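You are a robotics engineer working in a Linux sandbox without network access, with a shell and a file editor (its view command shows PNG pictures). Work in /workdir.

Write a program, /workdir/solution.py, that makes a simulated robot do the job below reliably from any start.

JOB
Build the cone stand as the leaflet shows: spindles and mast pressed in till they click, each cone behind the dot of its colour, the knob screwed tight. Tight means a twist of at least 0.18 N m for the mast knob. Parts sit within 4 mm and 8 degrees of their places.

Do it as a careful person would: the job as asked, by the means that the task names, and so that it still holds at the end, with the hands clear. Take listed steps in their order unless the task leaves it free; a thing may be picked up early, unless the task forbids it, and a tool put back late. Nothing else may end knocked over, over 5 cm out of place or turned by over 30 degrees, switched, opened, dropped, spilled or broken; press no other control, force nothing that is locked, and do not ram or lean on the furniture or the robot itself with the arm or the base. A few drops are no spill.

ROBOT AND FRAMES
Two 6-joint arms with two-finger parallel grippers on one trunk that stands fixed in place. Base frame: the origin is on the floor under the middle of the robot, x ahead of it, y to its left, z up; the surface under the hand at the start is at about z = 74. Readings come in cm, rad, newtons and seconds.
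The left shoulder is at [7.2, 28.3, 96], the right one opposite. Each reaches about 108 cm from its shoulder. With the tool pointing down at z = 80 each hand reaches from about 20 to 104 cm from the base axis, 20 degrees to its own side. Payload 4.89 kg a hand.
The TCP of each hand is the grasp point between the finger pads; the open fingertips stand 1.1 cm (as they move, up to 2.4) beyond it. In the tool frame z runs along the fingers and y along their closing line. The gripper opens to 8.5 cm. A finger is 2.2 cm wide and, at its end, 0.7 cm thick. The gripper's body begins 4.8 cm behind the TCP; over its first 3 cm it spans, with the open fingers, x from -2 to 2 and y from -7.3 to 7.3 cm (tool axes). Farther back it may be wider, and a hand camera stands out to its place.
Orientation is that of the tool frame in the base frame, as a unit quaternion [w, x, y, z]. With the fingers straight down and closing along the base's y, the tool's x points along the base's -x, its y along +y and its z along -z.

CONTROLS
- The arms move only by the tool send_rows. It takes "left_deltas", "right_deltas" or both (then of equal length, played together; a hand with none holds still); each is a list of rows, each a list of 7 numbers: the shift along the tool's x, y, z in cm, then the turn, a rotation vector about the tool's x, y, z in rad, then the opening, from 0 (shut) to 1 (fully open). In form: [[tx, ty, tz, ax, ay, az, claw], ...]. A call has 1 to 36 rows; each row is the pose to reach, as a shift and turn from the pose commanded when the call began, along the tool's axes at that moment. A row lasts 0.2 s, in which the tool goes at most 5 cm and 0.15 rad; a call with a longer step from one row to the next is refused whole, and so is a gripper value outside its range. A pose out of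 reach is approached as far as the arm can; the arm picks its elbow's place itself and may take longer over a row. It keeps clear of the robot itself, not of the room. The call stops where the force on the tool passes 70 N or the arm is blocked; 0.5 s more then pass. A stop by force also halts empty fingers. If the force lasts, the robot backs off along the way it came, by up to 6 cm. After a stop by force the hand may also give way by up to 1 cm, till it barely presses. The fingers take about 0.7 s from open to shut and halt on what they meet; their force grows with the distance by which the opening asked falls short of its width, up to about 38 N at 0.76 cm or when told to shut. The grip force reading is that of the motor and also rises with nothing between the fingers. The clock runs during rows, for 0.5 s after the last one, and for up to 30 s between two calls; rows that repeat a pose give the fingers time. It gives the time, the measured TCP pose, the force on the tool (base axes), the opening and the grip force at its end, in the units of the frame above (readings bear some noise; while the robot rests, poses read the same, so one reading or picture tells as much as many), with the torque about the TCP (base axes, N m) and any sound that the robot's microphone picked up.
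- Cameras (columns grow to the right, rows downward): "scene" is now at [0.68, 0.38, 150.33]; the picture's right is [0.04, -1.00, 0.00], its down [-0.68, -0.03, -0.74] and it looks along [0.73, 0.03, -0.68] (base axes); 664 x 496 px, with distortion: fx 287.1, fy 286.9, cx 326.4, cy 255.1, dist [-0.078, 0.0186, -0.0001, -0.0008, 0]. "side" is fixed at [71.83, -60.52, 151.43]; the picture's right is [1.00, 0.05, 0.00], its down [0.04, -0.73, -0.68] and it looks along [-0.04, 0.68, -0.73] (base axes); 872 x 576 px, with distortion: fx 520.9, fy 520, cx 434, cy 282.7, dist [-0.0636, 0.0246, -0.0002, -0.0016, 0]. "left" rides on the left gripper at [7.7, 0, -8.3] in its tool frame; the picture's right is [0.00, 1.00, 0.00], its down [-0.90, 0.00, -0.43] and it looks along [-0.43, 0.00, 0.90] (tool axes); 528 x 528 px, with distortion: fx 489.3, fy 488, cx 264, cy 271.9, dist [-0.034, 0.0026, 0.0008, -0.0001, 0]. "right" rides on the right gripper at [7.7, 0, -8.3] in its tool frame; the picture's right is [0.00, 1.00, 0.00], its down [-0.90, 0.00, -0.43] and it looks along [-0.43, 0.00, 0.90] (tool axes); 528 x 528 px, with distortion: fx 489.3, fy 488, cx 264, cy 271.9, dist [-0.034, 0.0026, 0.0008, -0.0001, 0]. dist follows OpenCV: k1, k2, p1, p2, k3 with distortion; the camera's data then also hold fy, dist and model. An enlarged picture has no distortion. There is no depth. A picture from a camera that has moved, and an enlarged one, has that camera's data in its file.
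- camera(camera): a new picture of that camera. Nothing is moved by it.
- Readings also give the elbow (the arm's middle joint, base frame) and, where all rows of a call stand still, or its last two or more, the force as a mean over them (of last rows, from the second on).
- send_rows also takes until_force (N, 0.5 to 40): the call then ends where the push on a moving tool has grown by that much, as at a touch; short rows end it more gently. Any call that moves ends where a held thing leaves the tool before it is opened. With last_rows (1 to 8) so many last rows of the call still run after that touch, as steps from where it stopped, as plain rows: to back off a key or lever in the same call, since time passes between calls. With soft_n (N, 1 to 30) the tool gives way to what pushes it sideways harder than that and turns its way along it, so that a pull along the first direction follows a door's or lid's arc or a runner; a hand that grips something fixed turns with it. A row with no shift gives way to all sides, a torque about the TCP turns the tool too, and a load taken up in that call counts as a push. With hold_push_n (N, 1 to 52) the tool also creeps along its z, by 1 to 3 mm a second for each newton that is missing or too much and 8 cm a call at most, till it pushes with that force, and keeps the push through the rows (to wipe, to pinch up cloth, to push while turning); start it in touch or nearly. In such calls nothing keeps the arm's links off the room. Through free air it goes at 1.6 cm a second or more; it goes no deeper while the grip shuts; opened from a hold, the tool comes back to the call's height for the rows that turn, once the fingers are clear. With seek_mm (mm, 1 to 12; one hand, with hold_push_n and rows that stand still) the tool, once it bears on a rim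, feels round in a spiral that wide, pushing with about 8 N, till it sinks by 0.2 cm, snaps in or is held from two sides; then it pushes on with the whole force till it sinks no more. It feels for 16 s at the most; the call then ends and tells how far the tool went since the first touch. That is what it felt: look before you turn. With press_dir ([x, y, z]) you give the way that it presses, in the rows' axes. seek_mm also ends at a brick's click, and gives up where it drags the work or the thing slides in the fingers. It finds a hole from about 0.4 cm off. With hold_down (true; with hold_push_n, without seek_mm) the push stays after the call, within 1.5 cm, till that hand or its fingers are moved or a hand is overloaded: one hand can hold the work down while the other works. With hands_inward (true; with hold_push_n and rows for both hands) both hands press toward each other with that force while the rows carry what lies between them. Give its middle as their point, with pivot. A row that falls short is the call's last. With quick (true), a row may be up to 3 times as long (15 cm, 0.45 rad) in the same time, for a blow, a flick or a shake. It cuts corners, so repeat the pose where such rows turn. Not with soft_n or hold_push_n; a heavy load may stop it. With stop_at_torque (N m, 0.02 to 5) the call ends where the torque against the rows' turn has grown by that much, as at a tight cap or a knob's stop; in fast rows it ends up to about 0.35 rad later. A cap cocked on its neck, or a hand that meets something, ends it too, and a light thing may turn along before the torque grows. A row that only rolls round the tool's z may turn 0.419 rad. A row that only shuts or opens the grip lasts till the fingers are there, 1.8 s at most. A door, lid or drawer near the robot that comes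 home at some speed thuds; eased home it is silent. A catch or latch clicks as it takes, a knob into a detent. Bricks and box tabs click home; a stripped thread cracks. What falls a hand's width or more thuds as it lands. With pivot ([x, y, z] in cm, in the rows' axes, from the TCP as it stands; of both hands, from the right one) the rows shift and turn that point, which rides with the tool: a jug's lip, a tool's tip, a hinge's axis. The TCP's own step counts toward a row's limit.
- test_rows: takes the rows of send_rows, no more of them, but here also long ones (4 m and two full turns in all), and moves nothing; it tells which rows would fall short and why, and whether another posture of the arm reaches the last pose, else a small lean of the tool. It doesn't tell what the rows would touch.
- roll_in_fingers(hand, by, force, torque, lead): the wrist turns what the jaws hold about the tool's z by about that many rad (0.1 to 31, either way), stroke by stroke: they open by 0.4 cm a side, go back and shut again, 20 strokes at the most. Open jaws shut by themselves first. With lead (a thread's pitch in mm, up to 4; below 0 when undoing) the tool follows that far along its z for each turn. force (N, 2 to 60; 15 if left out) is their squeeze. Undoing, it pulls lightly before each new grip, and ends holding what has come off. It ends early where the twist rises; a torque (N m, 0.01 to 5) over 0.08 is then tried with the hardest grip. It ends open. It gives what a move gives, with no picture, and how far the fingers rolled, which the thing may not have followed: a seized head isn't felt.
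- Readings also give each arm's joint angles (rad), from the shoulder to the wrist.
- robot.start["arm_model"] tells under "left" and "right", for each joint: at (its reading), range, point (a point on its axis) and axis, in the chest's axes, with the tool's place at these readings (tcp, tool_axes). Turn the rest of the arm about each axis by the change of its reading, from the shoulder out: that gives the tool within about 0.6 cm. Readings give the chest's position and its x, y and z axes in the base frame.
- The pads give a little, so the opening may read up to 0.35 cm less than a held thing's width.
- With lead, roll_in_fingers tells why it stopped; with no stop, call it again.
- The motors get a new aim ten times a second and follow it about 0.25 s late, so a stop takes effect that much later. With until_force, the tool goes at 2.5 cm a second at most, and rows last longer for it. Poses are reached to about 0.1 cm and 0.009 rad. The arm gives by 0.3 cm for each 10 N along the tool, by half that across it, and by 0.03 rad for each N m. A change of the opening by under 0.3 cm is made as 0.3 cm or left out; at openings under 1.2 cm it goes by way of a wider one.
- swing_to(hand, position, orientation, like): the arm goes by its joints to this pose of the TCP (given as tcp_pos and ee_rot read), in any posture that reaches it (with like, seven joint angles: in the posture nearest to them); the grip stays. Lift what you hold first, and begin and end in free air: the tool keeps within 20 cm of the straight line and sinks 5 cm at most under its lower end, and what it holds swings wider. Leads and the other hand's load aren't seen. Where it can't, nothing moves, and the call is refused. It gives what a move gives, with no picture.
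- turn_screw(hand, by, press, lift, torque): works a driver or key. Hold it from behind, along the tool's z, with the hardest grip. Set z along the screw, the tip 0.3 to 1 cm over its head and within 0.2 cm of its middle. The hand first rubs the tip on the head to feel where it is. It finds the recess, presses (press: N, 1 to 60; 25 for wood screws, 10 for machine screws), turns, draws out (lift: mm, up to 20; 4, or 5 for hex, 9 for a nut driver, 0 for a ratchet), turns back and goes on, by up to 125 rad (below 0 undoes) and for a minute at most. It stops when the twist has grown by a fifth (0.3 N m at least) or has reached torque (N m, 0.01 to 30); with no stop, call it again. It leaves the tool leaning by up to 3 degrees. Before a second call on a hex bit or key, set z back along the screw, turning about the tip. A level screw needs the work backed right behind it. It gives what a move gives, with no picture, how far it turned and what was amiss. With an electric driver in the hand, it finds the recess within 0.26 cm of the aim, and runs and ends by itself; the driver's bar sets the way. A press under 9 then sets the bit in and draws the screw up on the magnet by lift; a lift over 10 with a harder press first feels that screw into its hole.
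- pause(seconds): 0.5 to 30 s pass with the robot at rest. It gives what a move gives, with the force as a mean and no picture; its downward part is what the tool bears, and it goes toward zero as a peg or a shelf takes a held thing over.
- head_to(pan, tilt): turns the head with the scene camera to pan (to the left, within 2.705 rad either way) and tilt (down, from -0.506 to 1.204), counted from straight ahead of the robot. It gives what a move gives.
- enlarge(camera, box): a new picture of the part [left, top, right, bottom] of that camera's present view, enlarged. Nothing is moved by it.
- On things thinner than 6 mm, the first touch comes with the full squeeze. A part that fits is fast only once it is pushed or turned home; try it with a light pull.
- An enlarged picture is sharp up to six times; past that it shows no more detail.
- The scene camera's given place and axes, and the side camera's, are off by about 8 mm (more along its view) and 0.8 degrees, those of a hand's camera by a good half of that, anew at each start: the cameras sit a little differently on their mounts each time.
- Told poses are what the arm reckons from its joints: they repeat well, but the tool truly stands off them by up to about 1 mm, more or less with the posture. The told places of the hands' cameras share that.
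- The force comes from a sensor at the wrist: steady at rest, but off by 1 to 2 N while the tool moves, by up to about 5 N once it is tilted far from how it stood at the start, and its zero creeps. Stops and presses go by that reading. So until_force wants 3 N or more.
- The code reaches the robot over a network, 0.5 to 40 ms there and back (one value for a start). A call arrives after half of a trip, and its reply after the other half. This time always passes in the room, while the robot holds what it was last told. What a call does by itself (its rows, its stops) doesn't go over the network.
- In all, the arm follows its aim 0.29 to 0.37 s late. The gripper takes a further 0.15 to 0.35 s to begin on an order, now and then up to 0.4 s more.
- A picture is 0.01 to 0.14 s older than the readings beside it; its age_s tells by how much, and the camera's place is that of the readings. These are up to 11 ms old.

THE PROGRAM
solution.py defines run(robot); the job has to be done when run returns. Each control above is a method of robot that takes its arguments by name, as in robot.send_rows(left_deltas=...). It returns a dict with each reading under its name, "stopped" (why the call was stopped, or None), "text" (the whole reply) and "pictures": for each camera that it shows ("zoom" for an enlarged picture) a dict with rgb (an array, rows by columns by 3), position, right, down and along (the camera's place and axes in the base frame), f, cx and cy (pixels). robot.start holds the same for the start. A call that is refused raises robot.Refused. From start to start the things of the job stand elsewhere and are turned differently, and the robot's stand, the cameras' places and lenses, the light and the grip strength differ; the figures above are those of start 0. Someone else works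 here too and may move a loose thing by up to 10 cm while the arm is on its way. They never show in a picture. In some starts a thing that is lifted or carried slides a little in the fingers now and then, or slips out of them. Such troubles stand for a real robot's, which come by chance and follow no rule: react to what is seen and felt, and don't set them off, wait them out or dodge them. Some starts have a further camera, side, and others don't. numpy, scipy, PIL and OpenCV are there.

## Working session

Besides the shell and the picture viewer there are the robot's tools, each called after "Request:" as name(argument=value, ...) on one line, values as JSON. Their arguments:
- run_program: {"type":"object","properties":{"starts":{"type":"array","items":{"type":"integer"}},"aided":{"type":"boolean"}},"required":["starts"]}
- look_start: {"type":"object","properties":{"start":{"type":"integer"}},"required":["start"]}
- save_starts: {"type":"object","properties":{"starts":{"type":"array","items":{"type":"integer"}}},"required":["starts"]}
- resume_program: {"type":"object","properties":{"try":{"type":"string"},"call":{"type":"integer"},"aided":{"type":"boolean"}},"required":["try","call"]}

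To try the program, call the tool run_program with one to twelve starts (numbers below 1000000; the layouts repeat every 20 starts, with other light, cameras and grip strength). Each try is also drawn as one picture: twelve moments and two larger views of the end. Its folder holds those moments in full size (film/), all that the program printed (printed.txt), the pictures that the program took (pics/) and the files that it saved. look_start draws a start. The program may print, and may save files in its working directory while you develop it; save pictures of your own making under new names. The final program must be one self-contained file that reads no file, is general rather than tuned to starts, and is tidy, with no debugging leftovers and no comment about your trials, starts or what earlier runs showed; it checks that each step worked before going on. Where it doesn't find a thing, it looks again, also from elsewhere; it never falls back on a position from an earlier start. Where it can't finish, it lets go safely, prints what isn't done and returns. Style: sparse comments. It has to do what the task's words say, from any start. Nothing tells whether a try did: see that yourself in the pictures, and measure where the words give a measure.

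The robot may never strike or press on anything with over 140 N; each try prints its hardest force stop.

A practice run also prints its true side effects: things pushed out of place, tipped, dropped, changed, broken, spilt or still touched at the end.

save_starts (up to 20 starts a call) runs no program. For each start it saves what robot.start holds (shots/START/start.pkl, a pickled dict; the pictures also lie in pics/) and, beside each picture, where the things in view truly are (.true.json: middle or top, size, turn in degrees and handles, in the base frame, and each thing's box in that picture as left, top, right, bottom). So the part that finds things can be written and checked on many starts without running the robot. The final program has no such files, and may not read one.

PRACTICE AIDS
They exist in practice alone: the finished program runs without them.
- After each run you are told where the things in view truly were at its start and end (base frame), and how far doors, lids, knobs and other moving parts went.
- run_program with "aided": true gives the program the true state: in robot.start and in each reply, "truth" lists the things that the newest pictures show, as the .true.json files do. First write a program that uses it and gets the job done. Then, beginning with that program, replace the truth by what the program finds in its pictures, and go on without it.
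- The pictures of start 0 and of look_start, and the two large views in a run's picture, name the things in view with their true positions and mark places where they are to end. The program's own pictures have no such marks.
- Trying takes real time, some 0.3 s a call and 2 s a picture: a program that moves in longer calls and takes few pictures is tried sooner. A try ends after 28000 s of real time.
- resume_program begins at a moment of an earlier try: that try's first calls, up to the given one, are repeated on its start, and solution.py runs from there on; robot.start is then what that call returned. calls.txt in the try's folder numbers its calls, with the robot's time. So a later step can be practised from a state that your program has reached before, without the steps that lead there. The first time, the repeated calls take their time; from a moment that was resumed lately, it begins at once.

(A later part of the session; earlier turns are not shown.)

```bash
cd /workdir && cat src/a_geometry.py src/b_shapes.py
```

```text
"""Builds the cone stand as its leaflet shows. Lengths are in cm, angles in rad."""
import contextlib
import functools
import itertools
import re

import cv2
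import numpy as np
from scipy import ndimage
from scipy.optimize import least_squares
from scipy.spatial.transform import Rotation

UP = np.array([0., 0., 1.])
FLAT = np.array([1., 1., 0.])
DOWN = np.diag([-1., 1., -1.])


class Trouble(Exception):
    """A step went wrong and may be tried again."""


class BaseMoved(Trouble):
    pass


class GiveUp(Trouble):
    pass


def turn(vector):
    return Rotation.from_rotvec(vector).as_matrix()


def rotvec(matrix):
    return Rotation.from_matrix(matrix).as_rotvec()


def spin(angle):
    return turn([0, 0, angle])


def pitch(angle):
    return turn([0, angle, 0])


def norm(vectors):
    return np.linalg.norm(vectors, axis=-1)


def unit(vectors):
    return vectors / (norm(vectors)[..., None] + 1e-12)


def wrap(angle):
    return (angle + np.pi) % (2 * np.pi) - np.pi


def swing(start, end):
    """The shortest rotation vector between two directions."""
    axis = np.cross(start, end)
    return unit(axis) * np.arctan2(norm(axis), start @ end)


def angle_between(first, second):
    return np.arccos(np.clip(first @ second, -1, 1))


def first(items):
    return items[0]


class Pose:
    def __init__(self, p=(0, 0, 0), R=np.eye(3)):
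        self.p, self.R = np.array(p, float), R

    def __matmul__(self, other):
        return Pose(self.place(other.p), self.R @ other.R)

    @property
    def axis(self):
        return self.R[:, 2]

    def inverse(self):
        return Pose(-self.p @ self.R, self.R.T)

    def place(self, points):
        return np.asarray(points) @ self.R.T + self.p

    def local(self, points):
        return (points - self.p) @ self.R

    def shifted(self, shift):
        return Pose(self.p + shift, self.R)

    def raised(self, height):
        return self.shifted(height * UP)

    def at_height(self, z):
        return self.raised(z - self.p[2])


def turns(count):
    return [Pose(R=spin(2 * np.pi * k / count)) for k in range(count)]


# Shapes. Each part's origin is the middle of its foot, with z along its axis.

def circle(radius, z, count):
    angle = (np.arange(count) + 0.5) * 2 * np.pi / count
    return np.c_[radius * np.cos(angle), radius * np.sin(angle), np.full(count, z)]


def line(start, end, spacing):
    count = int(np.clip(norm(end - start) / spacing, 3, 20))
    share = (np.arange(count) + 0.5) / count
    return start + share[:, None] * (end - start), np.tile(unit(end - start), (count, 1))


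class Drum:
    """An upright frustum; with no height, a circle drawn on a face."""

    def __init__(self, low, high, radius, top_radius=None, at=(0, 0), rims=(0, 1)):
        self.z, self.r, self.at = (low, high), (radius, top_radius or radius), np.r_[at, 0.]
        self.solid = high > low
        self.rims = rims if self.solid else (0,)

    def gap(self, points):
        z = points[..., 2]
        out = np.hypot(points[..., 0] - self.at[0], points[..., 1] - self.at[1])
        return np.maximum(out - np.interp(z, self.z, self.r), np.maximum(self.z[0] - z, z - self.z[1]))

    def edges(self, eye):
        for k in self.rims:
            rim = circle(self.r[k], self.z[k], int(16 + 10 * self.r[k]))
            yield rim + self.at, unit(np.cross(UP, rim))
        x, y, z = eye - self.at
        if self.z[1] - self.z[0] > 0.5:
            slope = np.diff(self.r)[0] / np.diff(self.z)[0]
            cosine = (self.r[0] + slope * (z - self.z[0])) / max(np.hypot(x, y), 1e-6)
            for side in (-1, 1) if abs(cosine) < 1 else ():
                out = spin(np.arctan2(y, x) + side * np.arccos(cosine))[:, 0]
                yield line(*(self.at + r * out + h * UP for h, r in zip(self.z, self.r)), 0.3)

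    def skin(self, spacing):
        rings = [(r, self.z[1]) for r in np.arange(0, self.r[1], spacing)]
        rings += np.linspace(*zip(self.r, self.z), int(np.diff(self.z)[0] / spacing) + 2).tolist()
        return np.vstack([circle(r, z, int(7 * r / spacing) + 1) for r, z in rings]) + self.at

    def probes(self, margin):
        heights = np.interp([0.2, 0.5, 0.8], [0, 1], self.z)
        radii = np.interp(heights, self.z, self.r)
        radii = radii + margin if margin else radii * 0.6
        return np.vstack([circle(r, z, 6) for r, z in zip(radii, heights)]) + self.at


class Block:
    """An upright box; with no height, a rectangle drawn on a face."""

    def __init__(self, low, high, length, width=None, at=(0, 0), buried=False):
        self.half = np.array([length, width or length, high - low]) / 2
        self.middle = np.r_[at, (low + high) / 2]
        self.solid, self.buried = high > low, buried

    def gap(self, points):
        out = np.abs(points - self.middle) - self.half
        return np.maximum(np.maximum(out[..., 0], out[..., 1]), out[..., 2])

    def edges(self, eye):
        corners = np.unique(list(itertools.product(*zip(-self.half, self.half))), axis=0)
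        for start, end in itertools.combinations(corners, 2):
            if np.count_nonzero(start - end) == 1 and norm(start - end) > 0.5 and not (self.buried and end[2] < 0):
                yield line(self.middle + start, self.middle + end, 0.35)

    def skin(self, spacing):
        axes = [np.linspace(-h, h, int(2 * h / spacing) + 2) for h in self.half]
        points = np.stack(np.meshgrid(*axes), -1).reshape(-1, 3) + self.middle
        return points[self.gap(points) > -1e-6]

    def probes(self, margin):
        shares = np.array([s for s in itertools.product((-1, -0.4, 0.4, 1), (-1, 1), (-0.4, 0.6))])
        shares[:, 1] *= 1 if margin else np.sign(shares[:, 0] ** 2 - 0.5) * 0.3 + 0.7
        shares = shares if self.half[0] >= self.half[1] else shares[:, [1, 0, 2]]
        return self.middle + shares * (self.half + FLAT * (margin or -0.3 * np.sqrt(self.half.min())))


class Shape:
    """A union of drums and blocks; the first is the body that has the colour."""

    def __init__(self, *pieces, colour=None, spacing=0.3):
        self.pieces, self.colour = pieces, colour
        self.solids = [piece for piece in pieces if piece.solid]
        self.skin = np.vstack([piece.skin(spacing) for piece in self.solids])
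        self.bounds = self.skin.min(0), self.skin.max(0)
        self.middle = np.mean(self.bounds, 0)
        self.radius = norm(self.skin - self.middle).max() + 0.1

    def colour_at(self, pose):
        """Polished metal mirrors what is round it while it stands, and the ceiling when it lies."""
        return 'white' if self.colour == 'metal' and pose.axis[2] < 0.9 else self.colour

    def edges(self, eye):
        return [np.vstack(column) for column in zip(*(e for piece in self.pieces for e in piece.edges(eye)))]

    def contains(self, points, margin):
        inside = np.ones(points.shape[:-1], bool)
        for k in range(3):
            inside &= np.abs(points[..., k] - self.middle[k]) < self.bounds[1][k] - self.middle[k] + margin
        inside[inside] = np.min([piece.gap(points[inside]) for piece in self.solids], 0) < margin
        return inside


class Group:
    """Shapes fixed to one another."""

    def __init__(self, members):
        self.members = members
        skin = np.vstack([pose.place(shape.skin) for shape, pose in members])
        self.middle = (skin.min(0) + skin.max(0)) / 2
        self.radius = norm(skin - self.middle).max()

    def edges(self, eye):
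        found = [(pose, *shape.edges(pose.local(eye))) for shape, pose in self.members]
        return np.vstack([pose.place(p) for pose, p, _ in found]), np.vstack([t @ pose.R.T for pose, _, t in found])

    def contains(self, points, margin):
        return np.any([shape.contains(pose.local(points), margin) for shape, pose in self.members], 0)


class Squeezed:
    """A soft shape, scaled along its axes."""

    def __init__(self, shape, scale):
        self.shape, self.scale, self.middle, self.radius = shape, np.array(scale), shape.middle, shape.radius

    def edges(self, eye):
        return [vectors * self.scale for vectors in self.shape.edges(eye / self.scale)]

    def contains(self, points, margin):
        return self.shape.contains(points / self.scale, margin)


FULL_OPENING = 8.5
PALM = Shape(Block(-8, -5.3, 4, 14.6), Drum(-16, -8, 4.2), Block(-11.8, -7.7, 17, 4, at=(2.4, 0)), spacing=0.9)
TOP_TILTS = np.arange(-3, 4) * 0.15
ALL_TILTS = np.arange(-19, 21) * np.pi / 20


def fingertip(width):
    """How far the fingertips stand beyond the TCP."""
    return 1.1 + 0.91 * (np.sqrt(5.715 ** 2 - (width / 2 - 0.45) ** 2) - 4.27)


@functools.lru_cache(maxsize=64)
def fingers(width, opening):
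    """The room that the fingers take on their way between two openings."""
    tip, sweep, pieces = fingertip(width), (opening - width) / 2, []
    for side in -1, 1:
        for low, high, breadth, thickness in ((tip - 0.6, tip, 2.2, 0.7), (tip - 4, tip - 0.6, 2.2, 1.45),
                                              (-4.8, tip - 3.9, 3.6, 3.1)):
            pieces.append(Block(low, high, breadth, thickness + sweep, at=(0, side * (width + sweep + thickness) / 2)))
    return Shape(*pieces, spacing=0.5)


class Grip:
    """The tool's pose in a part's frame that puts a point of the part at some depth between the fingers."""

    def __init__(self, point, R, width, depth, room):
        self.point, self.width, self.depth = point, width, depth
        self.opening = min(width + room, FULL_OPENING)
        self.pose = Pose(point - R[:, 2] * (fingertip(width) - depth), R)

    def fits(self, width):
        return abs(width - self.width) < 0.35 + 0.08 * min(self.width, 4)


class Kind:
    """A kind of part. Heights count from its foot.

    bands: the heights at which it can be gripped, the usual one first, each with its width there
    depth, play: how far behind the fingertips that height lies, and how much higher it may be held
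    entry: how far above its seat it meets what it goes onto or into
    sides: in how many turns about its axis it is alike
    rests: the tilts of its axis at which it can lie when it has fallen
    held: its shape as it shows in the hand
    pusher: the opening with which the fingertips bear on its top"""

    def __init__(self, name, shape, bands, depth, play, entry, sides=24, rests=(), held=None, pusher=0., squeeze=0.,
                 clicks=False):
        self.name, self.shape, self.held, self.length = name, shape, held or shape, shape.bounds[1][2]
        self.bands, self.width, self.depth, self.play, self.entry = bands, bands[0][1], depth, play, entry
        self.sides, self.alike, self.rests = sides, turns(sides), rests
        self.pusher, self.squeeze, self.clicks = pusher, squeeze, clicks

    def resting(self, tilt):
        """Its pose on the origin at this tilt."""
        skin = self.shape.skin @ pitch(tilt).T
        return Pose(-(pitch(tilt) @ self.shape.middle) * FLAT - skin[:, 2].min() * UP, pitch(tilt))

    def stances(self, z, tilt):
        """The poses that look different in which it rests at height z with this tilt."""
        headings = turns(int(14 * self.shape.radius) + 8)
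        if abs(np.sin(tilt)) < 0.01:
            headings = {1: headings, 4: turns(12)[:3]}.get(self.sides, turns(1))
        return [heading.raised(z) @ self.resting(tilt) for heading in headings]

    def approaches(self, tilts):
        return [turned.R @ DOWN @ pitch(tilt) for turned in turns(2 if self.sides == 1 else 1) for tilt in tilts]

    def grips(self, upright):
        """Grips from above, or for a fallen part from any side and, if it is round and short, by its two ends."""
        bands, tilts = (self.bands[:1], TOP_TILTS) if upright else (self.bands, ALL_TILTS)
        grips = [Grip(height * UP, R, width, self.depth, room)
                 for (height, width), R, room in itertools.product(bands, self.approaches(tilts), (1.7, 0.9))]
        if not upright and self.sides > 4 and self.rests and self.length < FULL_OPENING - 0.2:
            grips += [Grip(self.shape.middle + [0, aside, 0], pitch(np.pi / 2) @ spin(twist), self.length, 0.5, 1)
                      for aside in (-0.9, -0.5, 0, 0.5, 0.9) for twist in (np.pi / 2, -np.pi / 2)]
        return [grip for grip in grips if not PALM.contains(grip.pose.local(self.shape.skin), 0.3).any()]

    def pushes(self):
        return [Grip(self.length * UP, R, self.pusher, 0, 0) for R in self.approaches(TOP_TILTS)]


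PLATE, SOCKET_TOP, SHOULDER, CONE_TOP = 1.6, 5.6, 15.0, 10.7
HOLES = [(u, -1.4) for u in (-7.5, 0, 7.5)]
DOTS = [(u, -5.2) for u in (-7.5, 0, 7.5)]
SOCKET = (0, 3.9)
CONE_COLOURS = 'red', 'yellow', 'blue'

BASE = Shape(Block(0, PLATE, 23, 12), Block(PLATE, SOCKET_TOP, 3, at=SOCKET),
             Block(SOCKET_TOP, SOCKET_TOP, 1.45, at=SOCKET),
             *(Drum(PLATE, PLATE, 0.43, at=hole) for hole in HOLES),
             *(Drum(PLATE, PLATE, 0.55, at=dot) for dot in DOTS), colour='white')
BASE_MARKS = np.array([(*mark, PLATE) for mark in HOLES + DOTS] + [(*SOCKET, SOCKET_TOP)])

ROD = Drum(1.2, 7.75, 0.6, rims=(0,)), Drum(7.75, 8.2, 0.6, 0.42, rims=(1,))
SPINDLE = Kind('spindle', Shape(*ROD, Drum(0, 1.2, 0.4, rims=()), colour='white'),
               bands=[(6.7, 1.2), (4.6, 1.2), (2, 1.2)], depth=1, play=0.2, entry=1.2, rests=[np.pi / 2], clicks=True,
               held=Shape(*ROD, Drum(0.25, 1.2, 0.4, rims=(0,)), Drum(0, 0.25, 0.28, 0.4, rims=(0,))))
FELT = Shape(Drum(0, 0.6, 2.8, 2.77), Drum(0.6, 0.6, 0.66), colour='black')
PAD = Kind('felt pad', FELT, bands=[(0.3, 5.4)], depth=0.8, play=0.7, entry=7, pusher=2.2, squeeze=5.05,
           held=Squeezed(FELT, [0.99, 0.955, 1]))
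HOLDER = Kind('cone holder', Shape(Drum(0, 2.8, 1.55, 1.28, rims=(0,)), Drum(2.8, 3.1, 1.28, 1.15, rims=(1,)),
                                   Drum(3.1, 3.1, 0.655), Drum(0, 0, 0.655), colour='grey'),
              bands=[(1.5, 2.95)], depth=0.8, play=0.6, entry=6.4, rests=[1.667, np.pi], pusher=1.6)
CONES = {colour: Kind(f'{colour} cone',
                      Shape(Drum(0.35, 7.55, 2.6, 2.2, rims=(0,)), Drum(7.55, 7.85, 2.2, 2.05, rims=(1,)),
                            Drum(0, 0.35, 2.68, rims=(0,)), Drum(7.85, 8.5, 1.25, rims=(1,)), Drum(8.5, 8.5, 0.82),
                            colour=colour),
                      bands=[(6.6, 4.75), (4.3, 4.95), (2, 5.15)], depth=1, play=0.6, entry=6.4, rests=[1.635, np.pi])
         for colour in CONE_COLOURS}
TENON = Block(SHOULDER, 17.05, 0.98), Drum(17.05, 17.9, 0.28, rims=()), Drum(17.9, 18.1, 0.28, 0.21, rims=(1,))
MAST = Kind('mast', Shape(Block(0, SHOULDER, 1.38, buried=True), *TENON, colour='metal'),
            bands=[(13.7, 1.4), (11, 1.4), (8.5, 1.4), (6, 1.4)], depth=1, play=0.2, entry=4, sides=4,
            rests=[np.pi / 2], held=Shape(Block(0, SHOULDER, 1.38), *TENON), clicks=True)
GUIDE = Kind('thread guide', Shape(Block(0, 1.1, 1.6, 18, at=(5.25, 0)), Block(0, 1.1, 3.3, 1.58, at=(2.8, 0)),
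                                   Block(0, 2.2, 2.36), Block(2.2, 2.2, 1.06), Block(0, 0, 1.06), colour='teal'),
             bands=[(1.3, 2.4)], depth=0.9, play=0.6, entry=3.1, sides=1, rests=[np.pi / 2, 2.92], pusher=1.3)
KNOB = Kind('knob', Shape(Drum(0.45, 1.6, 1.39, 1.37), Drum(0, 0.45, 0.83, rims=(0,)), Drum(1.6, 1.6, 0.335),
                          Drum(0, 0, 0.335), colour='black'),
            bands=[(1.05, 2.7)], depth=0.5, play=0.4, entry=0.9, rests=[np.pi / 2, np.pi])
KIT = {**dict.fromkeys(CONES.values(), 1), MAST: 1, PAD: 3, SPINDLE: 3, HOLDER: 3, GUIDE: 1, KNOB: 1}
STANDS = {PAD: Shape(Drum(-0.8, 0, 1.6)), MAST: Shape(Block(0, 2.7, 3))}
MAST_IN_STAND = Shape(*MAST.shape.pieces, *STANDS[MAST].pieces)


class Part:
    def __init__(self, kind):
        self.kind, self.shape = kind, kind.shape
        self.pose, self.seat = None, None
        self.last_seen, self.hunts, self.tried_grips = None, 0, []

    def lose(self, near):
        self.pose, self.last_seen, self.hunts = None, near, 0

    @property
    def middle(self):
        return self.pose.place(self.shape.middle)

    @property
    def upright(self):
        return self.pose.axis[2] > 0.9

    @property
    def span(self):
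        heights = self.pose.place(self.shape.skin)[:, 2]
        return heights.min(), heights.max()
```

```bash
cd /workdir && cat src/c_vision.py
```

```text
# Vision

MOUNT = Pose([7.67, 0, -8.26], pitch(np.radians(-25.5)) @ spin(np.pi / 2))
SIGHT = np.r_[0.08, 0.16, 0.28, np.arange(0.45, 70, 0.35)]
PROFILE = np.arange(-14, 14.1, 0.5)
WIDE = 8, 4, 2, 1, 0.8

# Ranges of log(red / green), log(blue / green) and log(brightness), each less that of the mat.
COLOURS = {'mat': ((-0.17, -0.12, -2), (0.14, 0.1, 0.7)),
           'white': ((0.17, 0.03, -0.3), (0.43, 0.25, 3)),
           'grey': ((0.16, 0.06, -3), (0.43, 0.28, 0.6)),
           'black': ((0.18, 0.06, -3), (0.43, 0.28, 0.1)),
           'metal': ((0.12, -0.2, -3), (0.55, 0.25, 3)),
           'red': ((0.65, -0.15, -3), (3, 0.4, 3)),
           'yellow': ((0.2, -3, -3), (0.8, -0.25, 3)),
           'blue': ((-0.5, 0.35, -3), (0.25, 3, 3)),
           'teal': ((-3, 0.05, -3), (-0.15, 0.33, 3))}


def sample(image, pixels):
    flat = pixels.reshape(-1, pixels.shape[-2], 2).astype(np.float32)
    values = cv2.remap(image, flat, None, cv2.INTER_LINEAR, borderMode=cv2.BORDER_REPLICATE)
    return values.reshape(pixels.shape[:-1] + image.shape[2:])


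class View:
    """A hand camera's picture. The mount is the hand's, so a later calibration applies to it too."""

    def __init__(self, hand, picture):
        axes = np.array([picture['right'], picture['down'], picture['along']]).T
        self.hand, self.tool = hand, Pose(hand.pose.p, turn(rotvec(axes @ MOUNT.R.T)))
        self.fingers = fingers(hand.width, hand.width)
        self.focal = np.array([picture['f'], picture['fy']])
        self.centre = np.array([picture['cx'], picture['cy']])
        self.dist = picture['dist']
        self.rgb = cv2.GaussianBlur(picture['rgb'].astype(np.float32), (0, 0), 0.7)
        self.size = np.array(self.rgb.shape[1::-1])
        self.slopes = [cv2.Scharr(self.rgb, -1, *d, scale=1 / 32) for d in ((1, 0), (0, 1))]
        self.grain = max(1.5, 2 * np.median(norm(self.slopes[0])))
        logs = np.log(self.rgb + 12)
        self.tones = np.dstack([logs[..., 0] - logs[..., 1], logs[..., 2] - logs[..., 1], logs.mean(-1)])

    def past_fingers(self, dimmed=()):
        """1 where the view is free, 0 on the fingers and a half on the dimmed bodies."""
        free = np.ones(self.rgb.shape[:2], np.float32)
        for shape, pose in [*dimmed, (self.fingers, self.tool)]:
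            for piece in shape.solids:
                corners = self.project(pose.place(piece.skin(9 if isinstance(piece, Block) else 0.8)))
                cv2.fillConvexPoly(free, cv2.convexHull(np.int32(corners)), 0.5 * (shape is not self.fingers))
        return free

    def mask(self, colour):
        low, high = self.hand.mat_tone + np.array(COLOURS[colour])
        return cv2.inRange(self.tones, low, high).astype(np.float32) / 255

    def directions(self, blur):
        """Each pixel's edge direction, as the cosine and sine of twice its angle, faded where edges are weak."""
        gx, gy = self.slopes
        xx, yy, xy = (cv2.GaussianBlur((a * b).sum(-1), (0, 0), blur) for a, b in ((gx, gx), (gy, gy), (gx, gy)))
        return np.float32(np.dstack([xx - yy, 2 * xy]) / (xx + yy + 6 * self.grain ** 2)[..., None])

    @property
    def camera(self):
        return self.tool @ self.hand.mount

    def project(self, points, camera=None):
        q = (camera or self.camera).local(points)
        depth = np.maximum(q[..., 2], 0.1)
        x, y = np.clip(q[..., 0] / depth, -2, 2), np.clip(q[..., 1] / depth, -2, 2)
        k1, k2, p1, p2, _ = self.dist
        r = x * x + y * y
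        gain = 1 + r * (k1 + k2 * r) + 2 * (p1 * y + p2 * x)
        return np.stack([x * gain + p2 * r, y * gain + p1 * r], -1) * self.focal + self.centre

    def framed(self, pixels):
        inside = (pixels > 3) & (pixels < self.size - 4)
        return inside[..., 0] & inside[..., 1]

    def hidden(self, points, bodies, margin):
        sight = unit(self.camera.p - points)
        covered = np.zeros(len(points), bool)
        for shape, pose in bodies:
            offset = pose.place(shape.middle) - points
            along = (offset * sight).sum(1)
            near = norm(offset - np.maximum(along, 0)[:, None] * sight) < shape.radius + margin
            if near.any():
                steps = SIGHT[(SIGHT > along[near].min() - shape.radius) & (SIGHT < along[near].max() + shape.radius)]
                rays = pose.local(points[near])[:, None] + steps[:, None] * (sight[near] @ pose.R)[:, None]
                covered[near] |= shape.contains(rays, margin).any(1)
        return covered

    def outline(self, shape, pose, others=None):
        """The visible edge points, their normals in the picture, and the share that nothing else hides."""
        points, tangents = shape.edges(pose.local(self.camera.p))
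        points, tangents = pose.place(points), tangents @ pose.R.T
        own = ~self.hidden(points, [(shape, pose)], -0.02)
        points, tangents = points[own], tangents[own]
        pixels = self.project(points)
        along = (self.project(points + 0.01 * tangents) - pixels) * 100
        keep = self.framed(pixels) & (norm(along) > 2)
        if others is not None:
            keep[keep] = ~self.hidden(points[keep], [(self.fingers, self.tool), *others], 0.08)
        return points[keep], unit(along[keep])[:, ::-1] * [1, -1], keep.mean()

    def peaks(self, pixels, normals):
        """Places and strengths of the picture's edges along each normal."""
        places = pixels[:, None] + PROFILE[:, None] * normals[:, None]
        gx, gy = (sample(slope, places) for slope in self.slopes)
        nx, ny = normals.T[..., None, None]
        across, along = norm(gx * nx + gy * ny), norm(gy * nx - gx * ny)
        before, value, after = across[:, :-4], across[:, 2:-2], across[:, 4:]
        is_peak = (value >= across[:, 1:-3]) & (value > across[:, 3:-1]) & (value > before) & (value > after)
        offset = PROFILE[2:-2] + 0.5 * (after - before) / np.maximum(2 * value - before - after, 1e-3) * is_peak
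        strength = value ** 2 / (value ** 2 + self.grain ** 2 + 4 * along[:, 2:-2] ** 2)
        return offset, is_peak * strength ** 2 * (value / (value.max(1, keepdims=True) + 1e-3)) ** 0.25


class Sighting:
    """A pose, with how well its edges match in the two views that suit it best: all, and in the worst direction."""

    def __init__(self, pose, matches=()):
        self.pose, self.matches = pose, [match for match, _ in matches]
        self.match, self.worst = np.mean(sorted(matches)[-2:], 0) if matches else (0, 0)


def by_direction(normals):
    """How much each edge point counts toward each of eight directions in the picture."""
    return (normals @ circle(1, 0, 16)[:8, :2].T) ** 4 + 1e-4


def fit(shape, guess, views, slack, others=(), frame=np.eye(3), pivot=None, widths=(4, 2, 1, 0.8), seen=0.2):
    """Moves the shape till its edges lie on those of the pictures that show at least the share seen of them.

    slack is the expected error of the guess: shifts along, then turns about, the axes of frame."""
    slack = np.array(slack, float)
    pivot = guess.place(shape.middle) if pivot is None else pivot
    state = np.zeros(6)

    def posed(change):
        shift, twist = (change * slack).reshape(2, 3) @ frame.T
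        return Pose(pivot + shift, turn(twist)) @ guess.shifted(-pivot)

    for width in widths:
        pose, nudged, rows = posed(state), [posed(state + d) for d in np.eye(6) * 0.01], {}
        for view in views:
            points, normals, share = view.outline(shape, pose, others)
            if len(points) >= 12 and share >= seen:
                pixels, local = view.project(points), pose.local(points)
                moved = view.project(np.array([other.place(local) for other in nudged]))
                rows[view] = normals, ((moved - pixels) * normals).sum(-1).T * 100, *view.peaks(pixels, normals)
        if not rows:
            return Sighting(guess)
        views = list(rows)
        normals, slopes, offsets, strengths = (np.vstack(column) for column in zip(*rows.values()))
        step = np.zeros(6)
        for _ in range(6):
            pull = strengths * np.exp(-0.5 * ((offsets - (slopes @ step)[:, None]) / width) ** 2)
            total = pull.sum(1) + 1e-9
            weighted = slopes.T * total / (total + 0.15) / max(width, 1.5) ** 2
            target = (pull * offsets).sum(1) / total
            step = np.linalg.solve(weighted @ slopes + np.eye(6), weighted @ target - state)
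        state = state + step
    facing = by_direction(normals)
    cuts = np.cumsum([len(row[0]) for row in rows.values()])[:-1]
    return Sighting(posed(state), [(match.mean(), (match @ weights / weights.sum(0)).min())
                                   for match, weights in zip(np.split(pull.max(1), cuts), np.split(facing, cuts))])


def square_grid(half, step):
    ticks = np.arange(-int(half / step), int(half / step) + 1) * step
    return np.stack(np.meshgrid(ticks, ticks, 0), -1).reshape(-1, 3)


def agreement(directions, pixels, normals):
    """For each set of pixels, how well the picture's edges there lie across the normals."""
    (nx, ny), weights = normals.T, by_direction(normals)
    edges = sample(directions, pixels).reshape(len(pixels), -1)
    scores = edges * np.c_[nx * nx - ny * ny, 2 * nx * ny].ravel() @ np.repeat(weights / weights.sum(0), 2, 0)
    return (scores.mean(1) + scores.min(1)) / 2


def search(shape, view, stances, centre, radius, known=(), allowed=None, count=6):
    """The poses that look most like the shape: one of the stances, its body shifted to within radius of centre."""
    coarse = 2.5 if shape is BASE else 1
    mask, directions = view.mask(shape.colour_at(stances[0])), view.directions(coarse)
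    colour, fresh = (cv2.GaussianBlur(mask * view.past_fingers(dimmed), (0, 0), 1) for dimmed in ((), known))
    core, halo = (shape.pieces[0].probes(margin) for margin in (0, 0.9))
    stances = [stance.shifted(-stance.place(core.mean(0)) * FLAT) for stance in stances]

    tile = min(radius, 2)
    tiles = square_grid(radius + tile - 0.01, 2 * tile) + centre * FLAT
    middles = tiles + stances[0].place(core.mean(0))
    pixels, scales = view.project(middles), view.focal[0] / norm(middles - view.camera.p)
    to_colour = sample(cv2.distanceTransform(np.uint8(colour < 0.5), cv2.DIST_L2, 3), pixels) / scales
    shown = (np.abs(pixels / view.size - 0.5) < 0.55).all(1) & (to_colour < 4)
    tiles = tiles[shown & allowed(tiles) if allowed else shown]
    spots = tiles[:, None, None] + square_grid(tile, min(0.5 * coarse, 1))[:, None]
    promising = []
    for stance in stances if len(tiles) else ():
        inside, outside = (sample(fresh, view.project(spots + stance.place(p))).mean(-1) for p in (core, halo))
        ranks = np.where(inside > 0.35, inside - 0.6 * outside, 0).max(1)
        promising += [(rank, stance.shifted(shift)) for rank, shift in zip(ranks, tiles) if rank > 0]

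    hits = []
    for _, pose in sorted(promising, key=lambda item: -item[0])[:150 if shape is BASE else 500]:
        points, normals, share = view.outline(shape, pose)
        if len(points) < 20 or share < 0.4:
            continue
        every = len(points) // 80 + 1
        points, normals = np.vstack([points[::every], pose.place(core)]), normals[::every]
        shifts = square_grid(tile, max(0.07, 1.5 * coarse * norm(points.mean(0) - view.camera.p) / view.focal[0]))
        pixels = view.project(points)
        slopes = np.array([view.project(points + axis) - pixels for axis in np.eye(3)]).reshape(3, -1)
        edge, body = np.split(pixels + (shifts @ slopes).reshape(len(shifts), -1, 2), [len(normals)], 1)
        score = agreement(directions, edge, normals) * share * np.sqrt(sample(colour, body).mean(1))
        hits.append((score.max(), pose.shifted(shifts[score.argmax()])))

    best = []
    for score, pose in sorted(hits, key=lambda item: -item[0]):
        rivals = sum(norm(pose.place(shape.middle) - other.place(shape.middle)) < 1.5 for other in best)
        if score > 0.08 and len(best) < count and rivals < (1 if len(stances) == 1 else 3):
            best.append(pose)
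    return best


def triangulate(shape, pose, seen_in, views, others):
    """Shifts and tips a pose in the ways that one view cannot tell apart, till it suits the other views."""
    middle = pose.place(shape.middle)
    ray = unit(middle - seen_in.camera.p)
    across = unit(np.cross(ray, seen_in.camera.R[:, 0]))
    tips = square_grid(0.45, min(0.3 / shape.radius, 0.1))[:, :2] @ [across, np.cross(ray, across)]
    changes = np.array([np.r_[depth * ray, tip] for depth in np.arange(-3.5, 2, 0.25) for tip in tips])
    scores = -0.1 * norm(changes[:, 3:])
    for view in views:
        points, normals, share = view.outline(shape, pose, others)
        if view is not seen_in and share > 0.3:
            points, normals = (rows[::len(rows) // 60 + 1] for rows in (points, normals))
            pixels = view.project(points)
            moves = [*np.eye(3)[:, None], *np.cross(np.eye(3)[:, None], points - middle)]
            slopes = np.array([view.project(points + 0.01 * move) - pixels for move in moves]).reshape(6, -1) * 100
            scores += agreement(view.directions(1.5), pixels + (changes @ slopes).reshape(len(changes), -1, 2), normals)
    shift, tip = changes[scores.argmax()].reshape(2, 3)
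    return Pose(middle + shift, turn(tip)) @ pose.shifted(-middle)


def tint(shape, pose, view):
    """The share of the shape's body that has its colour."""
    pixels = view.project(pose.place(shape.pieces[0].probes(0)))
    return sample(view.mask(shape.colour_at(pose)), pixels).mean()
```

```bash
cd /workdir && cat src/d_hand.py src/e_table.py src/f_scene.py
```

```text
# The arms

ROLL_LIMIT = 2.8
LINK_SKIN = 6.5 * np.vstack([-UP, circle(0.7, -0.7, 6), circle(1, 0, 8)])


class Hand:
    def __init__(self, robot, side):
        self.robot, self.side, self.reply = robot, side, robot.start
        self.opening = min(self.width, FULL_OPENING)
        self.mount, self.mat_tone = MOUNT, None
        self.load, self.grip, self.hold = None, None, None
        self.sounds = []

        model = robot.start['arm_model'][side]
        joints, tcp = (np.array(model[key]) + robot.start['chest position'] for key in ('point', 'tcp'))
        across = np.array(model['axis'][1]) * np.sign(model['axis'][1][1])
        axis = np.array(model['tool_axes'])[:, 2]
        self.shoulder = joints[0]
        self.links = norm(np.cross(joints[[3, 4]] - joints[[1, 3]], across))
        self.wrist_aside = (joints[5] - joints[0]) @ across
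        self.wrist_ahead = (tcp - joints[5]) @ unit(np.cross(axis, across))
        self.tool_length = (tcp - joints[5]) @ axis
        self.home = Pose([42, 50 * np.sign(self.shoulder[1]), self.shoulder[2] + 13], DOWN)

    def read(self, name):
        return np.array(self.reply[f'{self.side}_{name}'], float)

    @property
    def pose(self):
        return Pose(self.read('tcp_pos'), Rotation.from_quat(np.roll(self.read('ee_rot'), -1)).as_matrix())

    @property
    def width(self):
        return float(self.read('gripper_width'))

    @property
    def clicked(self):
        return self.sounds[-1:] in (['snap'], ['click'])

    def carried(self, tool):
        return [(self.load.shape, tool @ self.hold)] if self.load else []

    def joints(self, pose):
        """The wrist's three joints for a tool pose, from the tool back, and the arm's heading."""
        wrist = pose.p - self.tool_length * pose.axis
        x, y, _ = wrist - self.shoulder
        heading = np.arctan2(y, x) - np.arcsin(self.wrist_aside / max(np.hypot(x, y), 15))
        across = np.array([-np.sin(heading), np.cos(heading), 0])
        knuckle = wrist - self.wrist_ahead * unit(np.cross(pose.axis, across))
        return wrist, knuckle, knuckle - self.wrist_aside * across, heading

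    def spare_reach(self, pose):
        return self.links.sum() - norm(self.joints(pose)[2] - self.shoulder)

    def roll(self, pose):
        wrist, knuckle = self.joints(pose)[:2]
        x, y, _ = (knuckle - wrist) @ pose.R
        return np.arctan2(y, x)

    def within_reach(self, pose, spare=0.5):
        while (lack := spare - self.spare_reach(pose)) > 0:
            pose = pose.shifted(-(lack + 0.05) * unit((pose.p - self.shoulder) * FLAT))
        return pose

    def body(self, pose, jaws):
        """Points on the fingers, the gripper, the wrist and the forearm."""
        wrist, knuckle, end, _ = self.joints(pose)
        reach, (upper, fore) = end - self.shoulder, self.links
        along = min((upper ** 2 - fore ** 2) / (2 * norm(reach)) + norm(reach) / 2, upper)
        upward = unit(UP - unit(reach) * unit(reach)[2])
        elbow = self.shoulder + along * unit(reach) + np.sqrt(upper ** 2 - along ** 2) * upward
        chain = [(wrist + 5 * pose.axis, wrist, 2), (wrist, knuckle, 4), (knuckle, end, 5), (end, elbow, 12)]
        links = (np.vstack([np.linspace(*link) for link in chain])[:, None] + LINK_SKIN).reshape(-1, 3)
        return np.vstack([pose.place(jaws.skin), pose.place(PALM.skin), links])

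    def path(self, start, end):
        """Poses a row apart. The tool turns the way that keeps the wrist within its range."""
        ends = []
        for pose in start, end:
            lean = swing(-UP, pose.axis)
            level, heading = turn(-lean) @ pose.R @ DOWN, self.joints(pose)[3]
            ends.append(np.r_[pose.p, lean, heading + wrap(np.arctan2(level[1, 0], level[0, 0]) - heading)])
        change = ends[1] - ends[0]
        count = int(max(norm(change[:3]) / 3.5, (norm(change[3:6]) + abs(change[6])) / 0.135)) + 1
        states = np.linspace(*ends, count + 1)[1:]
        return [self.within_reach(Pose(s[:3], turn(s[3:6]) @ spin(s[6]) @ DOWN)) for s in states]

    def send(self, steps, openings=None, **options):
        """Plays steps, each a shift and a rotation vector in the tool's axes. Tells whether the call was stopped."""
        openings = np.full(len(steps), self.opening) if openings is None else openings
        rows = np.c_[np.array(steps, float), openings / FULL_OPENING]
        try:
            self.reply = self.robot.send_rows(**{f'{self.side}_deltas': rows.tolist()}, **options)
        except self.robot.Refused as refusal:
            raise Trouble(f'a move was refused: {refusal}') from refusal
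        for text in self.reply['text'].splitlines():
            if text.startswith('heard'):
                self.sounds += re.findall('snap|click|pop|crack', text)
        return self.reply['stopped'] is not None

    def follow(self, poses, **options):
        back = self.pose.inverse()
        steps = [back @ pose for pose in poses]
        return self.send([np.r_[step.p, rotvec(step.R)] for step in steps], **options)

    def go(self, goal):
        for _ in range(5):
            poses = self.path(self.pose, goal)
            if self.follow(poses[:21] + poses[:21][-1:] * 2):
                raise Trouble(f'the {self.side} hand was stopped: {self.reply["stopped"]}')
            if len(poses) <= 21 and norm(self.pose.p - poses[-1].p) < 0.6:
                return
        raise Trouble(f'the {self.side} hand does not get where it should')

    def settle(self, goal, point=(0, 0, 0), within=0.08):
        """Goes to goal and corrects till the given point of the tool is where it should be."""
        for _ in range(3):
            error = goal.place(point) - self.pose.place(point)
            if norm(rotvec(goal.R @ self.pose.R.T)) > 0.011 or norm(error) > 1:
                self.go(goal)
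            elif norm(error * [1, 1, 0.3]) > within:
                self.follow([self.pose.shifted(error)] * 3)
        if norm((goal.place(point) - self.pose.place(point)) * FLAT) > 0.4:
            raise Trouble(f'the {self.side} hand does not reach its aim')

    def rise(self, z):
        if self.pose.p[2] < z - 0.7:
            self.go(self.pose.at_height(z))

    def lower(self, z, force=5, gently=0.6):
        """Sinks straight to z, slowly over the last stretch, or till it touches. Gives how far it fell short."""
        for _ in range(3):
            pose = self.pose
            drop = pose.p[2] - z
            if drop <= 0:
                break
            fast = max(drop - gently, 0)
            depths = np.r_[np.linspace(0, fast, int(np.ceil(fast / 2)) + 1)[1:],
                           np.linspace(fast, drop, int(np.ceil((drop - fast) / 0.15)) + 1)[1:], drop]
            self.follow([pose.raised(-depth) for depth in depths], until_force=force)
            if 'left the tool' not in (self.reply['stopped'] or '') or self.read('wrist_force')[2] > force / 2:
                break
        return self.pose.p[2] - z

    def press(self, force, rows=8, way=-UP, **options):
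        self.send(np.zeros((rows, 6)), hold_push_n=force, press_dir=(way @ self.pose.R).tolist(), **options)

    def is_fast(self):
        """Pulls lightly, and tells whether the held part stays where it is."""
        z = self.pose.p[2]
        self.press(3.5, rows=5, way=UP)
        return self.pose.p[2] - z < 0.7

    def roll_by(self, angle, **options):
        angles = np.linspace(0, angle, int(abs(angle) / 0.41) + 2)
        self.send([(0, 0, 0, 0, 0, a) for a in [*angles[1:], angle]], **options)

    def set_opening(self, opening):
        if opening != self.opening:
            self.opening = opening
            for _ in range(3):
                if not self.send(np.zeros((1, 6))):
                    break

    def squeeze(self, opening):
        """Closes slowly on a soft part, which a quick grip would bounce off."""
        start, self.opening = self.opening, opening
        for openings in np.linspace(start, opening, 8)[[*range(1, 8), 7, 7]], np.full(2, opening):
            self.send(np.zeros((len(openings), 6)), openings)

    def look(self):
        view = View(self, self.robot.camera(camera=self.side)['pictures'][self.side])
        green = (view.tones[..., 0] < -0.1) & (view.tones[..., 1] < 0.1)
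        if self.mat_tone is None and green.any():
            self.mat_tone = np.median(view.tones[green], 0)
        return view


# Obstacles and grips

CELL, CORNER, CELLS = 0.25, np.array([20., -85.]), np.array([420, 680])
THIN_TRAY, THICK_TRAY = 0.85, 1.7


def cells(points):
    index = np.clip(np.rint((points[..., :2] - CORNER) / CELL).astype(int), 0, CELLS - 1)
    return index[..., 0], index[..., 1]


def disc(radius):
    return cv2.getStructuringElement(cv2.MORPH_ELLIPSE, (2 * round(radius / CELL) + 1,) * 2)


class Table:
    """Where the mat is bare, where something flat lies on it, and where the leaflet rises."""

    def __init__(self, views, base):
        self.z = base.p[2]
        self.points = np.dstack([np.moveaxis(np.indices(CELLS), 0, -1) * CELL + CORNER, np.full(CELLS, self.z)])
        self.seen, self.mat, self.white = np.zeros((3, *CELLS))
        self.under_base = BASE.contains(base.local(self.points), 0.8)
        self.thickness, self.covered = np.full(CELLS, THICK_TRAY), None
        self.add(views)

        paper = self.covered & (self.white > 0.5 * self.seen) & ~BASE.contains(base.local(self.points), 1.5)
        paper = cv2.morphologyEx(cv2.morphologyEx(np.uint8(paper), cv2.MORPH_OPEN, disc(0.5)), cv2.MORPH_CLOSE, disc(2))
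        labels = ndimage.label(paper)[0]
        paper = (labels > 0) & (np.bincount(labels.ravel())[labels] * CELL ** 2 > 120)
        behind = np.maximum.accumulate(paper, 0).cumsum(0) * CELL
        self.leaflet = np.where(behind > 0, np.minimum(1 + 1.8 * behind, 27), 0)

    def add(self, views):
        for view in views:
            pixels = view.project(self.points)
            shown = view.framed(pixels) & (sample(view.past_fingers(), pixels) > 0.5)
            smooth = cv2.medianBlur(np.uint8(view.mask('mat')), 7)
            self.seen += shown
            self.mat += shown & (sample(smooth, pixels) > 0)
            self.white += shown & (sample(view.mask('white'), pixels) > 0.5)
        covered = np.uint8((self.mat <= np.minimum(0.15 * self.seen, 1)) & ~self.under_base)
        covered = cv2.morphologyEx(covered, cv2.MORPH_CLOSE, disc(0.25))
        self.covered = (covered & cv2.dilate(cv2.morphologyEx(covered, cv2.MORPH_OPEN, disc(2)), disc(1))) > 0

    def mark_thin(self, spots):
        """Takes what lies round these spots for the thin tray."""
        for spot in spots:
            self.thickness[norm((self.points - spot) * FLAT) < 12] = THIN_TRAY

    def heights(self, floor=0.):
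        """Flat things count as high as a tray, unless a part that rests on one at height floor shows them lower."""
        flat = np.minimum(self.thickness, floor - self.z) if floor > self.z + 0.4 else self.thickness
        return np.float32(self.z + np.maximum(self.covered * flat, self.leaflet))


class Relief:
    """The height of all that is in the way, widened by a few margins."""
    MARGINS = 0, 0.25, 0.75, 1.5, 2.75

    def __init__(self, heights, bodies):
        for shape, pose in bodies:
            skin = pose.place(shape.skin)
            np.maximum.at(heights, cells(skin), skin[:, 2])
        self.layers = np.dstack([cv2.dilate(heights, disc(margin)) for margin in self.MARGINS])

    def depth(self, points):
        return (self.layers[cells(points)] - points[:, 2:]).max(0)

    def clearance(self, points, margin):
        return -self.depth(points)[self.MARGINS.index(margin)]


def rate(hand, kind, pose, grip, tool, relief, extra_play=0.):
    """The cost of gripping or letting go of a part at this pose, and the lift that keeps the fingers off the ground."""
    lean = angle_between(tool.axis, -UP)
    if lean > 1.3 or abs(tool.R[2, 1]) > 0.3:
        return np.inf, 0
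    spare, roll = hand.spare_reach(tool.raised(max(kind.entry, 4) + 1.5)), abs(hand.roll(tool))
    if spare < 0.7 or roll > ROLL_LIMIT - 0.3 * lean:
        return np.inf, 0
    depth = relief.depth(hand.body(tool, fingers(grip.width, grip.opening)))
    lift = max(0, depth[0] + 0.1)
    overlap = grip.depth * np.cos(lean) + 1.1 * np.sin(lean) + 0.15 * kind.width - 0.45
    if lift > (kind.play if pose.axis[2] > 0.9 else max(overlap, kind.play)) + extra_play:
        return np.inf, 0
    crowding = np.clip(depth[1:] - lift, 0, 0.5) @ [16, 8, 3, 0.8]
    strain = 0.25 * max(0, 3 - spare) + 0.01 * norm(tool.p - hand.shoulder) + 0.15 * roll
    return crowding + 2 * lift + 5 * lean + 20 * abs(tool.R[2, 1]) + strain, lift


def ways_to_take(hands, part, grips, relief):
    """The grips that have room, the best first: each as its cost, the hand, the grip and the part's turn."""
    ways, poses = [], [part.pose @ turned for turned in part.kind.alike]
    for hand, grip in itertools.product(hands, grips):
        costs = []
        for pose in poses:
            tool = pose @ grip.pose
            tried = sum(norm(tool.p - old.p) < 1.5 and abs(tool.R[:, 1] @ old.R[:, 1]) > 0.85 for old in part.tried_grips)
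            costs.append(rate(hand, part.kind, pose, grip, tool, relief)[0] + 3 * tried)
        lever = norm((part.pose.place(grip.point) - part.middle) * FLAT)
        cost = min(costs) + 0.4 * lever + 3.5 * (grip.opening - grip.width < 1.5)
        if cost < np.inf:
            ways.append((cost, hand, grip, part.kind.alike[int(np.argmin(costs))]))
    return sorted(ways, key=first)


def best_release(hand, kind, grip, hold, goals, relief, screwing=False):
    """The cost of the best of these goals, and its number. Screwing wants an upright tool that is wound back."""
    costs, back = [], hold.inverse()
    for goal in goals:
        tool = goal @ back
        cost = rate(hand, kind, goal, grip, tool, relief, 0.4)[0]
        if screwing:
            cost += 2 * (ROLL_LIMIT - hand.roll(tool)) if angle_between(tool.axis, -UP) < 0.1 else np.inf
        costs.append(cost)
    return min(costs), int(np.argmin(costs))


def best_way(ways, kind, goals, relief, screwing=False):
    """Of the ways to take a part, the one that also suits one of the goals best, or None."""
    least, best = np.inf, None
    for cost, hand, grip, turned in ways:
        if cost + 0.8 < least:
            cost += best_release(hand, kind, grip, grip.pose.inverse(), goals, relief, screwing)[0]
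            if cost < least:
                least, best = cost, (hand, grip, turned)
    return best


# What is where

TABLE_MIDDLE = np.array([70., 0, 74])
LIKELY, SURE = 0.29, 0.37


def slack(kind, pose, shift, height, lean=0.001):
    free_to_turn = kind.sides < 24 or abs(pose.axis[2]) < 0.9
    return [shift, shift, height, lean, lean, 0.1 if free_to_turn else 0.001]


def measure(kind, guesses, views, others, shift, height, tipped=None, **options):
    """Fits a part to the views, and lets it lean, from the pose tipped if given, where that matches clearly better."""
    sightings = []
    for shape in [kind.shape] + [MAST_IN_STAND] * int(kind is MAST and guesses[0].axis[2] > 0.9):
        best = max((fit(shape, guess, views, slack(kind, guess, shift, height), others, **options) for guess in guesses),
                   key=lambda sighting: sighting.match)
        guess = tipped or best.pose
        leaning = fit(shape, guess, views, slack(kind, guess, shift, height + 0.1, 0.2), others, **options)
        sightings.append(leaning if leaning.match > best.match + 0.1 else best)
    return max(sightings, key=lambda sighting: sighting.worst)


class Scene:
    def __init__(self):
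        self.parts = [Part(kind) for kind, count in KIT.items() for _ in range(count)]
        self.base, self.table, self.stands, self.doubtful_spots = None, None, [], []

    def loose(self, kind=None):
        return [part for part in self.parts if part.seat is None and part.pose is not None and kind in (None, part.kind)]

    def missing(self, kind):
        return [part for part in self.parts if part.kind is kind and part.pose is None]

    def seated_on(self, pose):
        return [part for part in self.seated() if norm((part.pose.p - pose.p) * FLAT) < 1]

    def bodies(self, but=()):
        placed = [(part.shape, part.pose) for part in self.parts if part.pose is not None and part not in but]
        return [(BASE, self.base), *placed]

    def relief(self, but=(), floor=0.):
        return Relief(self.table.heights(floor), self.bodies(but) + self.stands)

    def relief_round(self, part):
        return self.relief([part, *self.seated_on(part.pose)], part.span[0])

    def set_base(self, pose):
        self.base = Pose(pose.p, turn(swing(pose.axis, UP)) @ pose.R)
        for part in self.seated():
            part.pose = self.base @ part.seat

    def seated(self, kinds=KIT):
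        return [part for part in self.parts if part.seat is not None and part.kind in kinds]

    def stand(self, parts):
        return Group([(BASE, Pose())] + [(part.shape, part.seat) for part in parts])

    def find_base(self, views, centre, radius, others=()):
        stances = [turned.raised(self.table.z if self.table else TABLE_MIDDLE[2]) for turned in turns(72)]
        stand = self.stand(self.seated())
        for view in views:
            sightings = [fit(stand, pose, [view], [0.5, 0.5, 0.7, 0.002, 0.002, 0.05], others, widths=WIDE, seen=0.4)
                         for pose in search(BASE, view, stances, centre, radius)]
            best = max(sightings, key=lambda sighting: sighting.match, default=None)
            if best and best.match > (0.38 if self.seated() else 0.48):
                self.set_base(best.pose)
                return True
        return False

    def track_base(self, view, carried=()):
        """Measures the stand anew, by the parts that have no play, and gives its pose as this view shows it."""
        fixed = self.seated([SPINDLE, MAST, GUIDE])
        stand, others, best = self.stand(fixed), [*self.bodies(but=fixed)[1:], *carried], None
        for shift in sorted(square_grid(0.6, 0.6), key=norm):
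            sighting = fit(stand, self.base.shifted(shift), [view], [0.4, 0.4, 0.1, 0.002, 0.002, 0.02], others,
                           widths=WIDE, seen=0.05)
            best = sighting if best is None or sighting.match > best.match else best
            if best.match > 0.48:
                break
        if best.match < 0.25:
            raise BaseMoved('the base is not where it was')
        self.set_base(best.pose)
        return best.pose

    def doubts(self, point):
        return sum(norm(point - spot) < 1.5 for spot in self.doubtful_spots)

    def doubt(self, part):
        self.doubtful_spots.append(part.middle)
        part.lose(part.middle)

    def could_rest(self, kind, pose, relief):
        """Whether a part would be borne there, without being in another thing or behind the leaflet."""
        skin, middle = pose.place(kind.shape.skin), pose.place(kind.shape.middle)
        core = pose.place(kind.shape.pieces[0].probes(0))
        inside = np.any([shape.contains(other.local(core), -0.1) for shape, other in self.bodies()], 0)
        twins = [part for part in self.loose(kind) + self.seated([kind]) if norm(part.middle - middle) < 1.7]
        return (skin[:, 2].min() > self.table.z - 0.6 and relief.clearance(skin, 0.75) < 2.4 and inside.mean() < 0.3
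                and self.table.leaflet[cells(middle)] < 2 and not twins)

    def find(self, kind, views, centre, radius, floors, tilts, more_views=()):
        """Gives poses to the parts of this kind that have none, as far as the pictures show them."""
        missing, shape, others, relief, found = self.missing(kind), kind.shape, self.bodies(), self.relief(), []
        known = [other.place(body.middle) for body, other in others]

        def best_finds(least):
            kept = []
            for score, pose in sorted(found, key=first, reverse=True):
                middle = pose.place(shape.middle)
                if score > least and all(norm(middle - other.place(shape.middle)) > kind.width + 0.5 for other in kept):
                    kept.append(pose)
            return kept[:len(missing)]

        for floor, tilt, view in itertools.product(floors, tilts, views):
            if len(best_finds(SURE)) == len(missing):
                break
            taken = np.array(known + [pose.place(shape.middle) for pose in best_finds(SURE)])
            for pose in search(shape, view, kind.stances(self.table.z + floor, tilt), centre, radius, others,
                               lambda spots: self.table.leaflet[cells(spots)] < 6):
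                if norm(taken - pose.place(shape.middle)).min() < 1.2:
                    continue
                rough = fit(shape, pose, [view], slack(kind, pose, 0.7, 1), others, seen=0.4)
                if rough.worst < 0.15 or tint(shape, rough.pose, view) < 0.4:
                    continue
                tipped = None if more_views else triangulate(shape, rough.pose, view, views, others)
                fine = measure(kind, [rough.pose], [*views, *more_views], others, 0.7, 1, tipped, widths=WIDE, seen=0.45)
                DBG(kind,view,rough,fine,self.could_rest(kind, fine.pose, relief))
                if self.could_rest(kind, fine.pose, relief):
                    handicap = 0.07 * self.doubts(fine.pose.place(shape.middle)) + 0.03 * (tilt > 0)
                    found.append(((rough.worst + 2 * fine.worst) / 3 - handicap, fine.pose))
        for part, pose in zip(missing, best_finds(LIKELY)):
            part.pose = pose
        for part, pose in zip(missing, best_finds(0.2)):
            part.last_seen = pose.place(shape.middle) if part.last_seen is None else part.last_seen

    def take_stock(self, views, close_views):
        self.table = Table(views + close_views, self.base)
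        for kind in KIT:
            on_left = kind in (PAD, SPINDLE, HOLDER)
            self.find(kind, views[::-1] if on_left else views, TABLE_MIDDLE, 60, [1.7 if kind is PAD else 0.6],
                      [0] if kind is MAST else [0, *kind.rests], close_views)

    def note_supports(self):
        """Infers the stands and the trays' heights from the parts on them."""
        for part in self.loose():
            floor = part.span[0] - self.table.z
            if part.kind in STANDS and part.upright and floor > (2 if part.kind is PAD else 0.4):
                self.stands.append((STANDS[part.kind], part.pose))
        self.table.mark_thin([part.middle for part in self.loose() if part.kind not in (PAD, SPINDLE, HOLDER)
                              and abs(part.span[0] - self.table.z - THIN_TRAY) < 0.4])

    def review(self, views, centre):
        """Follows loose parts that these views show to have been moved."""
        for part in self.loose():
            old, kind = part.pose, part.kind
            sighting = fit(part.shape, old, views, slack(kind, old, 0.3, 0.3), self.bodies(but=[part]), seen=0.6)
            if len(sighting.matches) == len(views) and sighting.worst < 0.2 and not self.missing(kind):
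                part.pose = None
                self.find(kind, views, centre, 22, [0.6], [0, *kind.rests])
                part.pose = part.pose or old

    def examine(self, part, views):
        """Measures a loose part's pose from close by, as far as the views can show it."""
        shape, others = part.shape, self.bodies(but=[part])
        views = [view for view in views if view.outline(shape, part.pose, others)[2] > 0.25]
        if not views:
            return
        body = part.pose.place(shape.pieces[0].probes(0).mean(0))
        guesses = [part.pose] + (search(shape, views[0], [part.pose], body, 2, count=1) if len(views) == 1 else [])
        best = measure(part.kind, guesses, views, others, 0.3, 0.3, widths=(6, 3, 1.5, 0.8))
        if best.worst < LIKELY - 0.03 or tint(shape, best.pose, views[0]) < 0.25:
            self.doubt(part)
            raise Trouble(f'the {part.kind.name} is not where it was')
        part.pose = best.pose

    def resting_places(self, kind):
        """Lists of poses on the bare mat in front of the base: standing if the part can, else lying or leaning."""
        relief = self.relief()
        crowded = cv2.dilate(np.uint8(relief.layers[..., -1] > self.table.z + 0.1), disc(3))
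        spots = self.table.points[::16, ::16][crowded[::16, ::16] == 0]
        spots = spots[np.argsort(norm(spots - self.base.p + [22, 0, 0]))][:12:2]
        for tilt in [*kind.rests[:1], 1.1] if kind is SPINDLE else [0, *kind.rests[:1]]:
            rests = [heading @ kind.resting(tilt) @ side for heading in turns(12)
                     for side in turns(2 if tilt and kind.sides > 1 else 1)]
            for spot in spots:
                goals = [rest.shifted(spot) for rest in rests]
                if goals := [goal for goal in goals if relief.clearance(goal.place(kind.shape.skin), 1.5) > -0.05]:
                    yield goals
```

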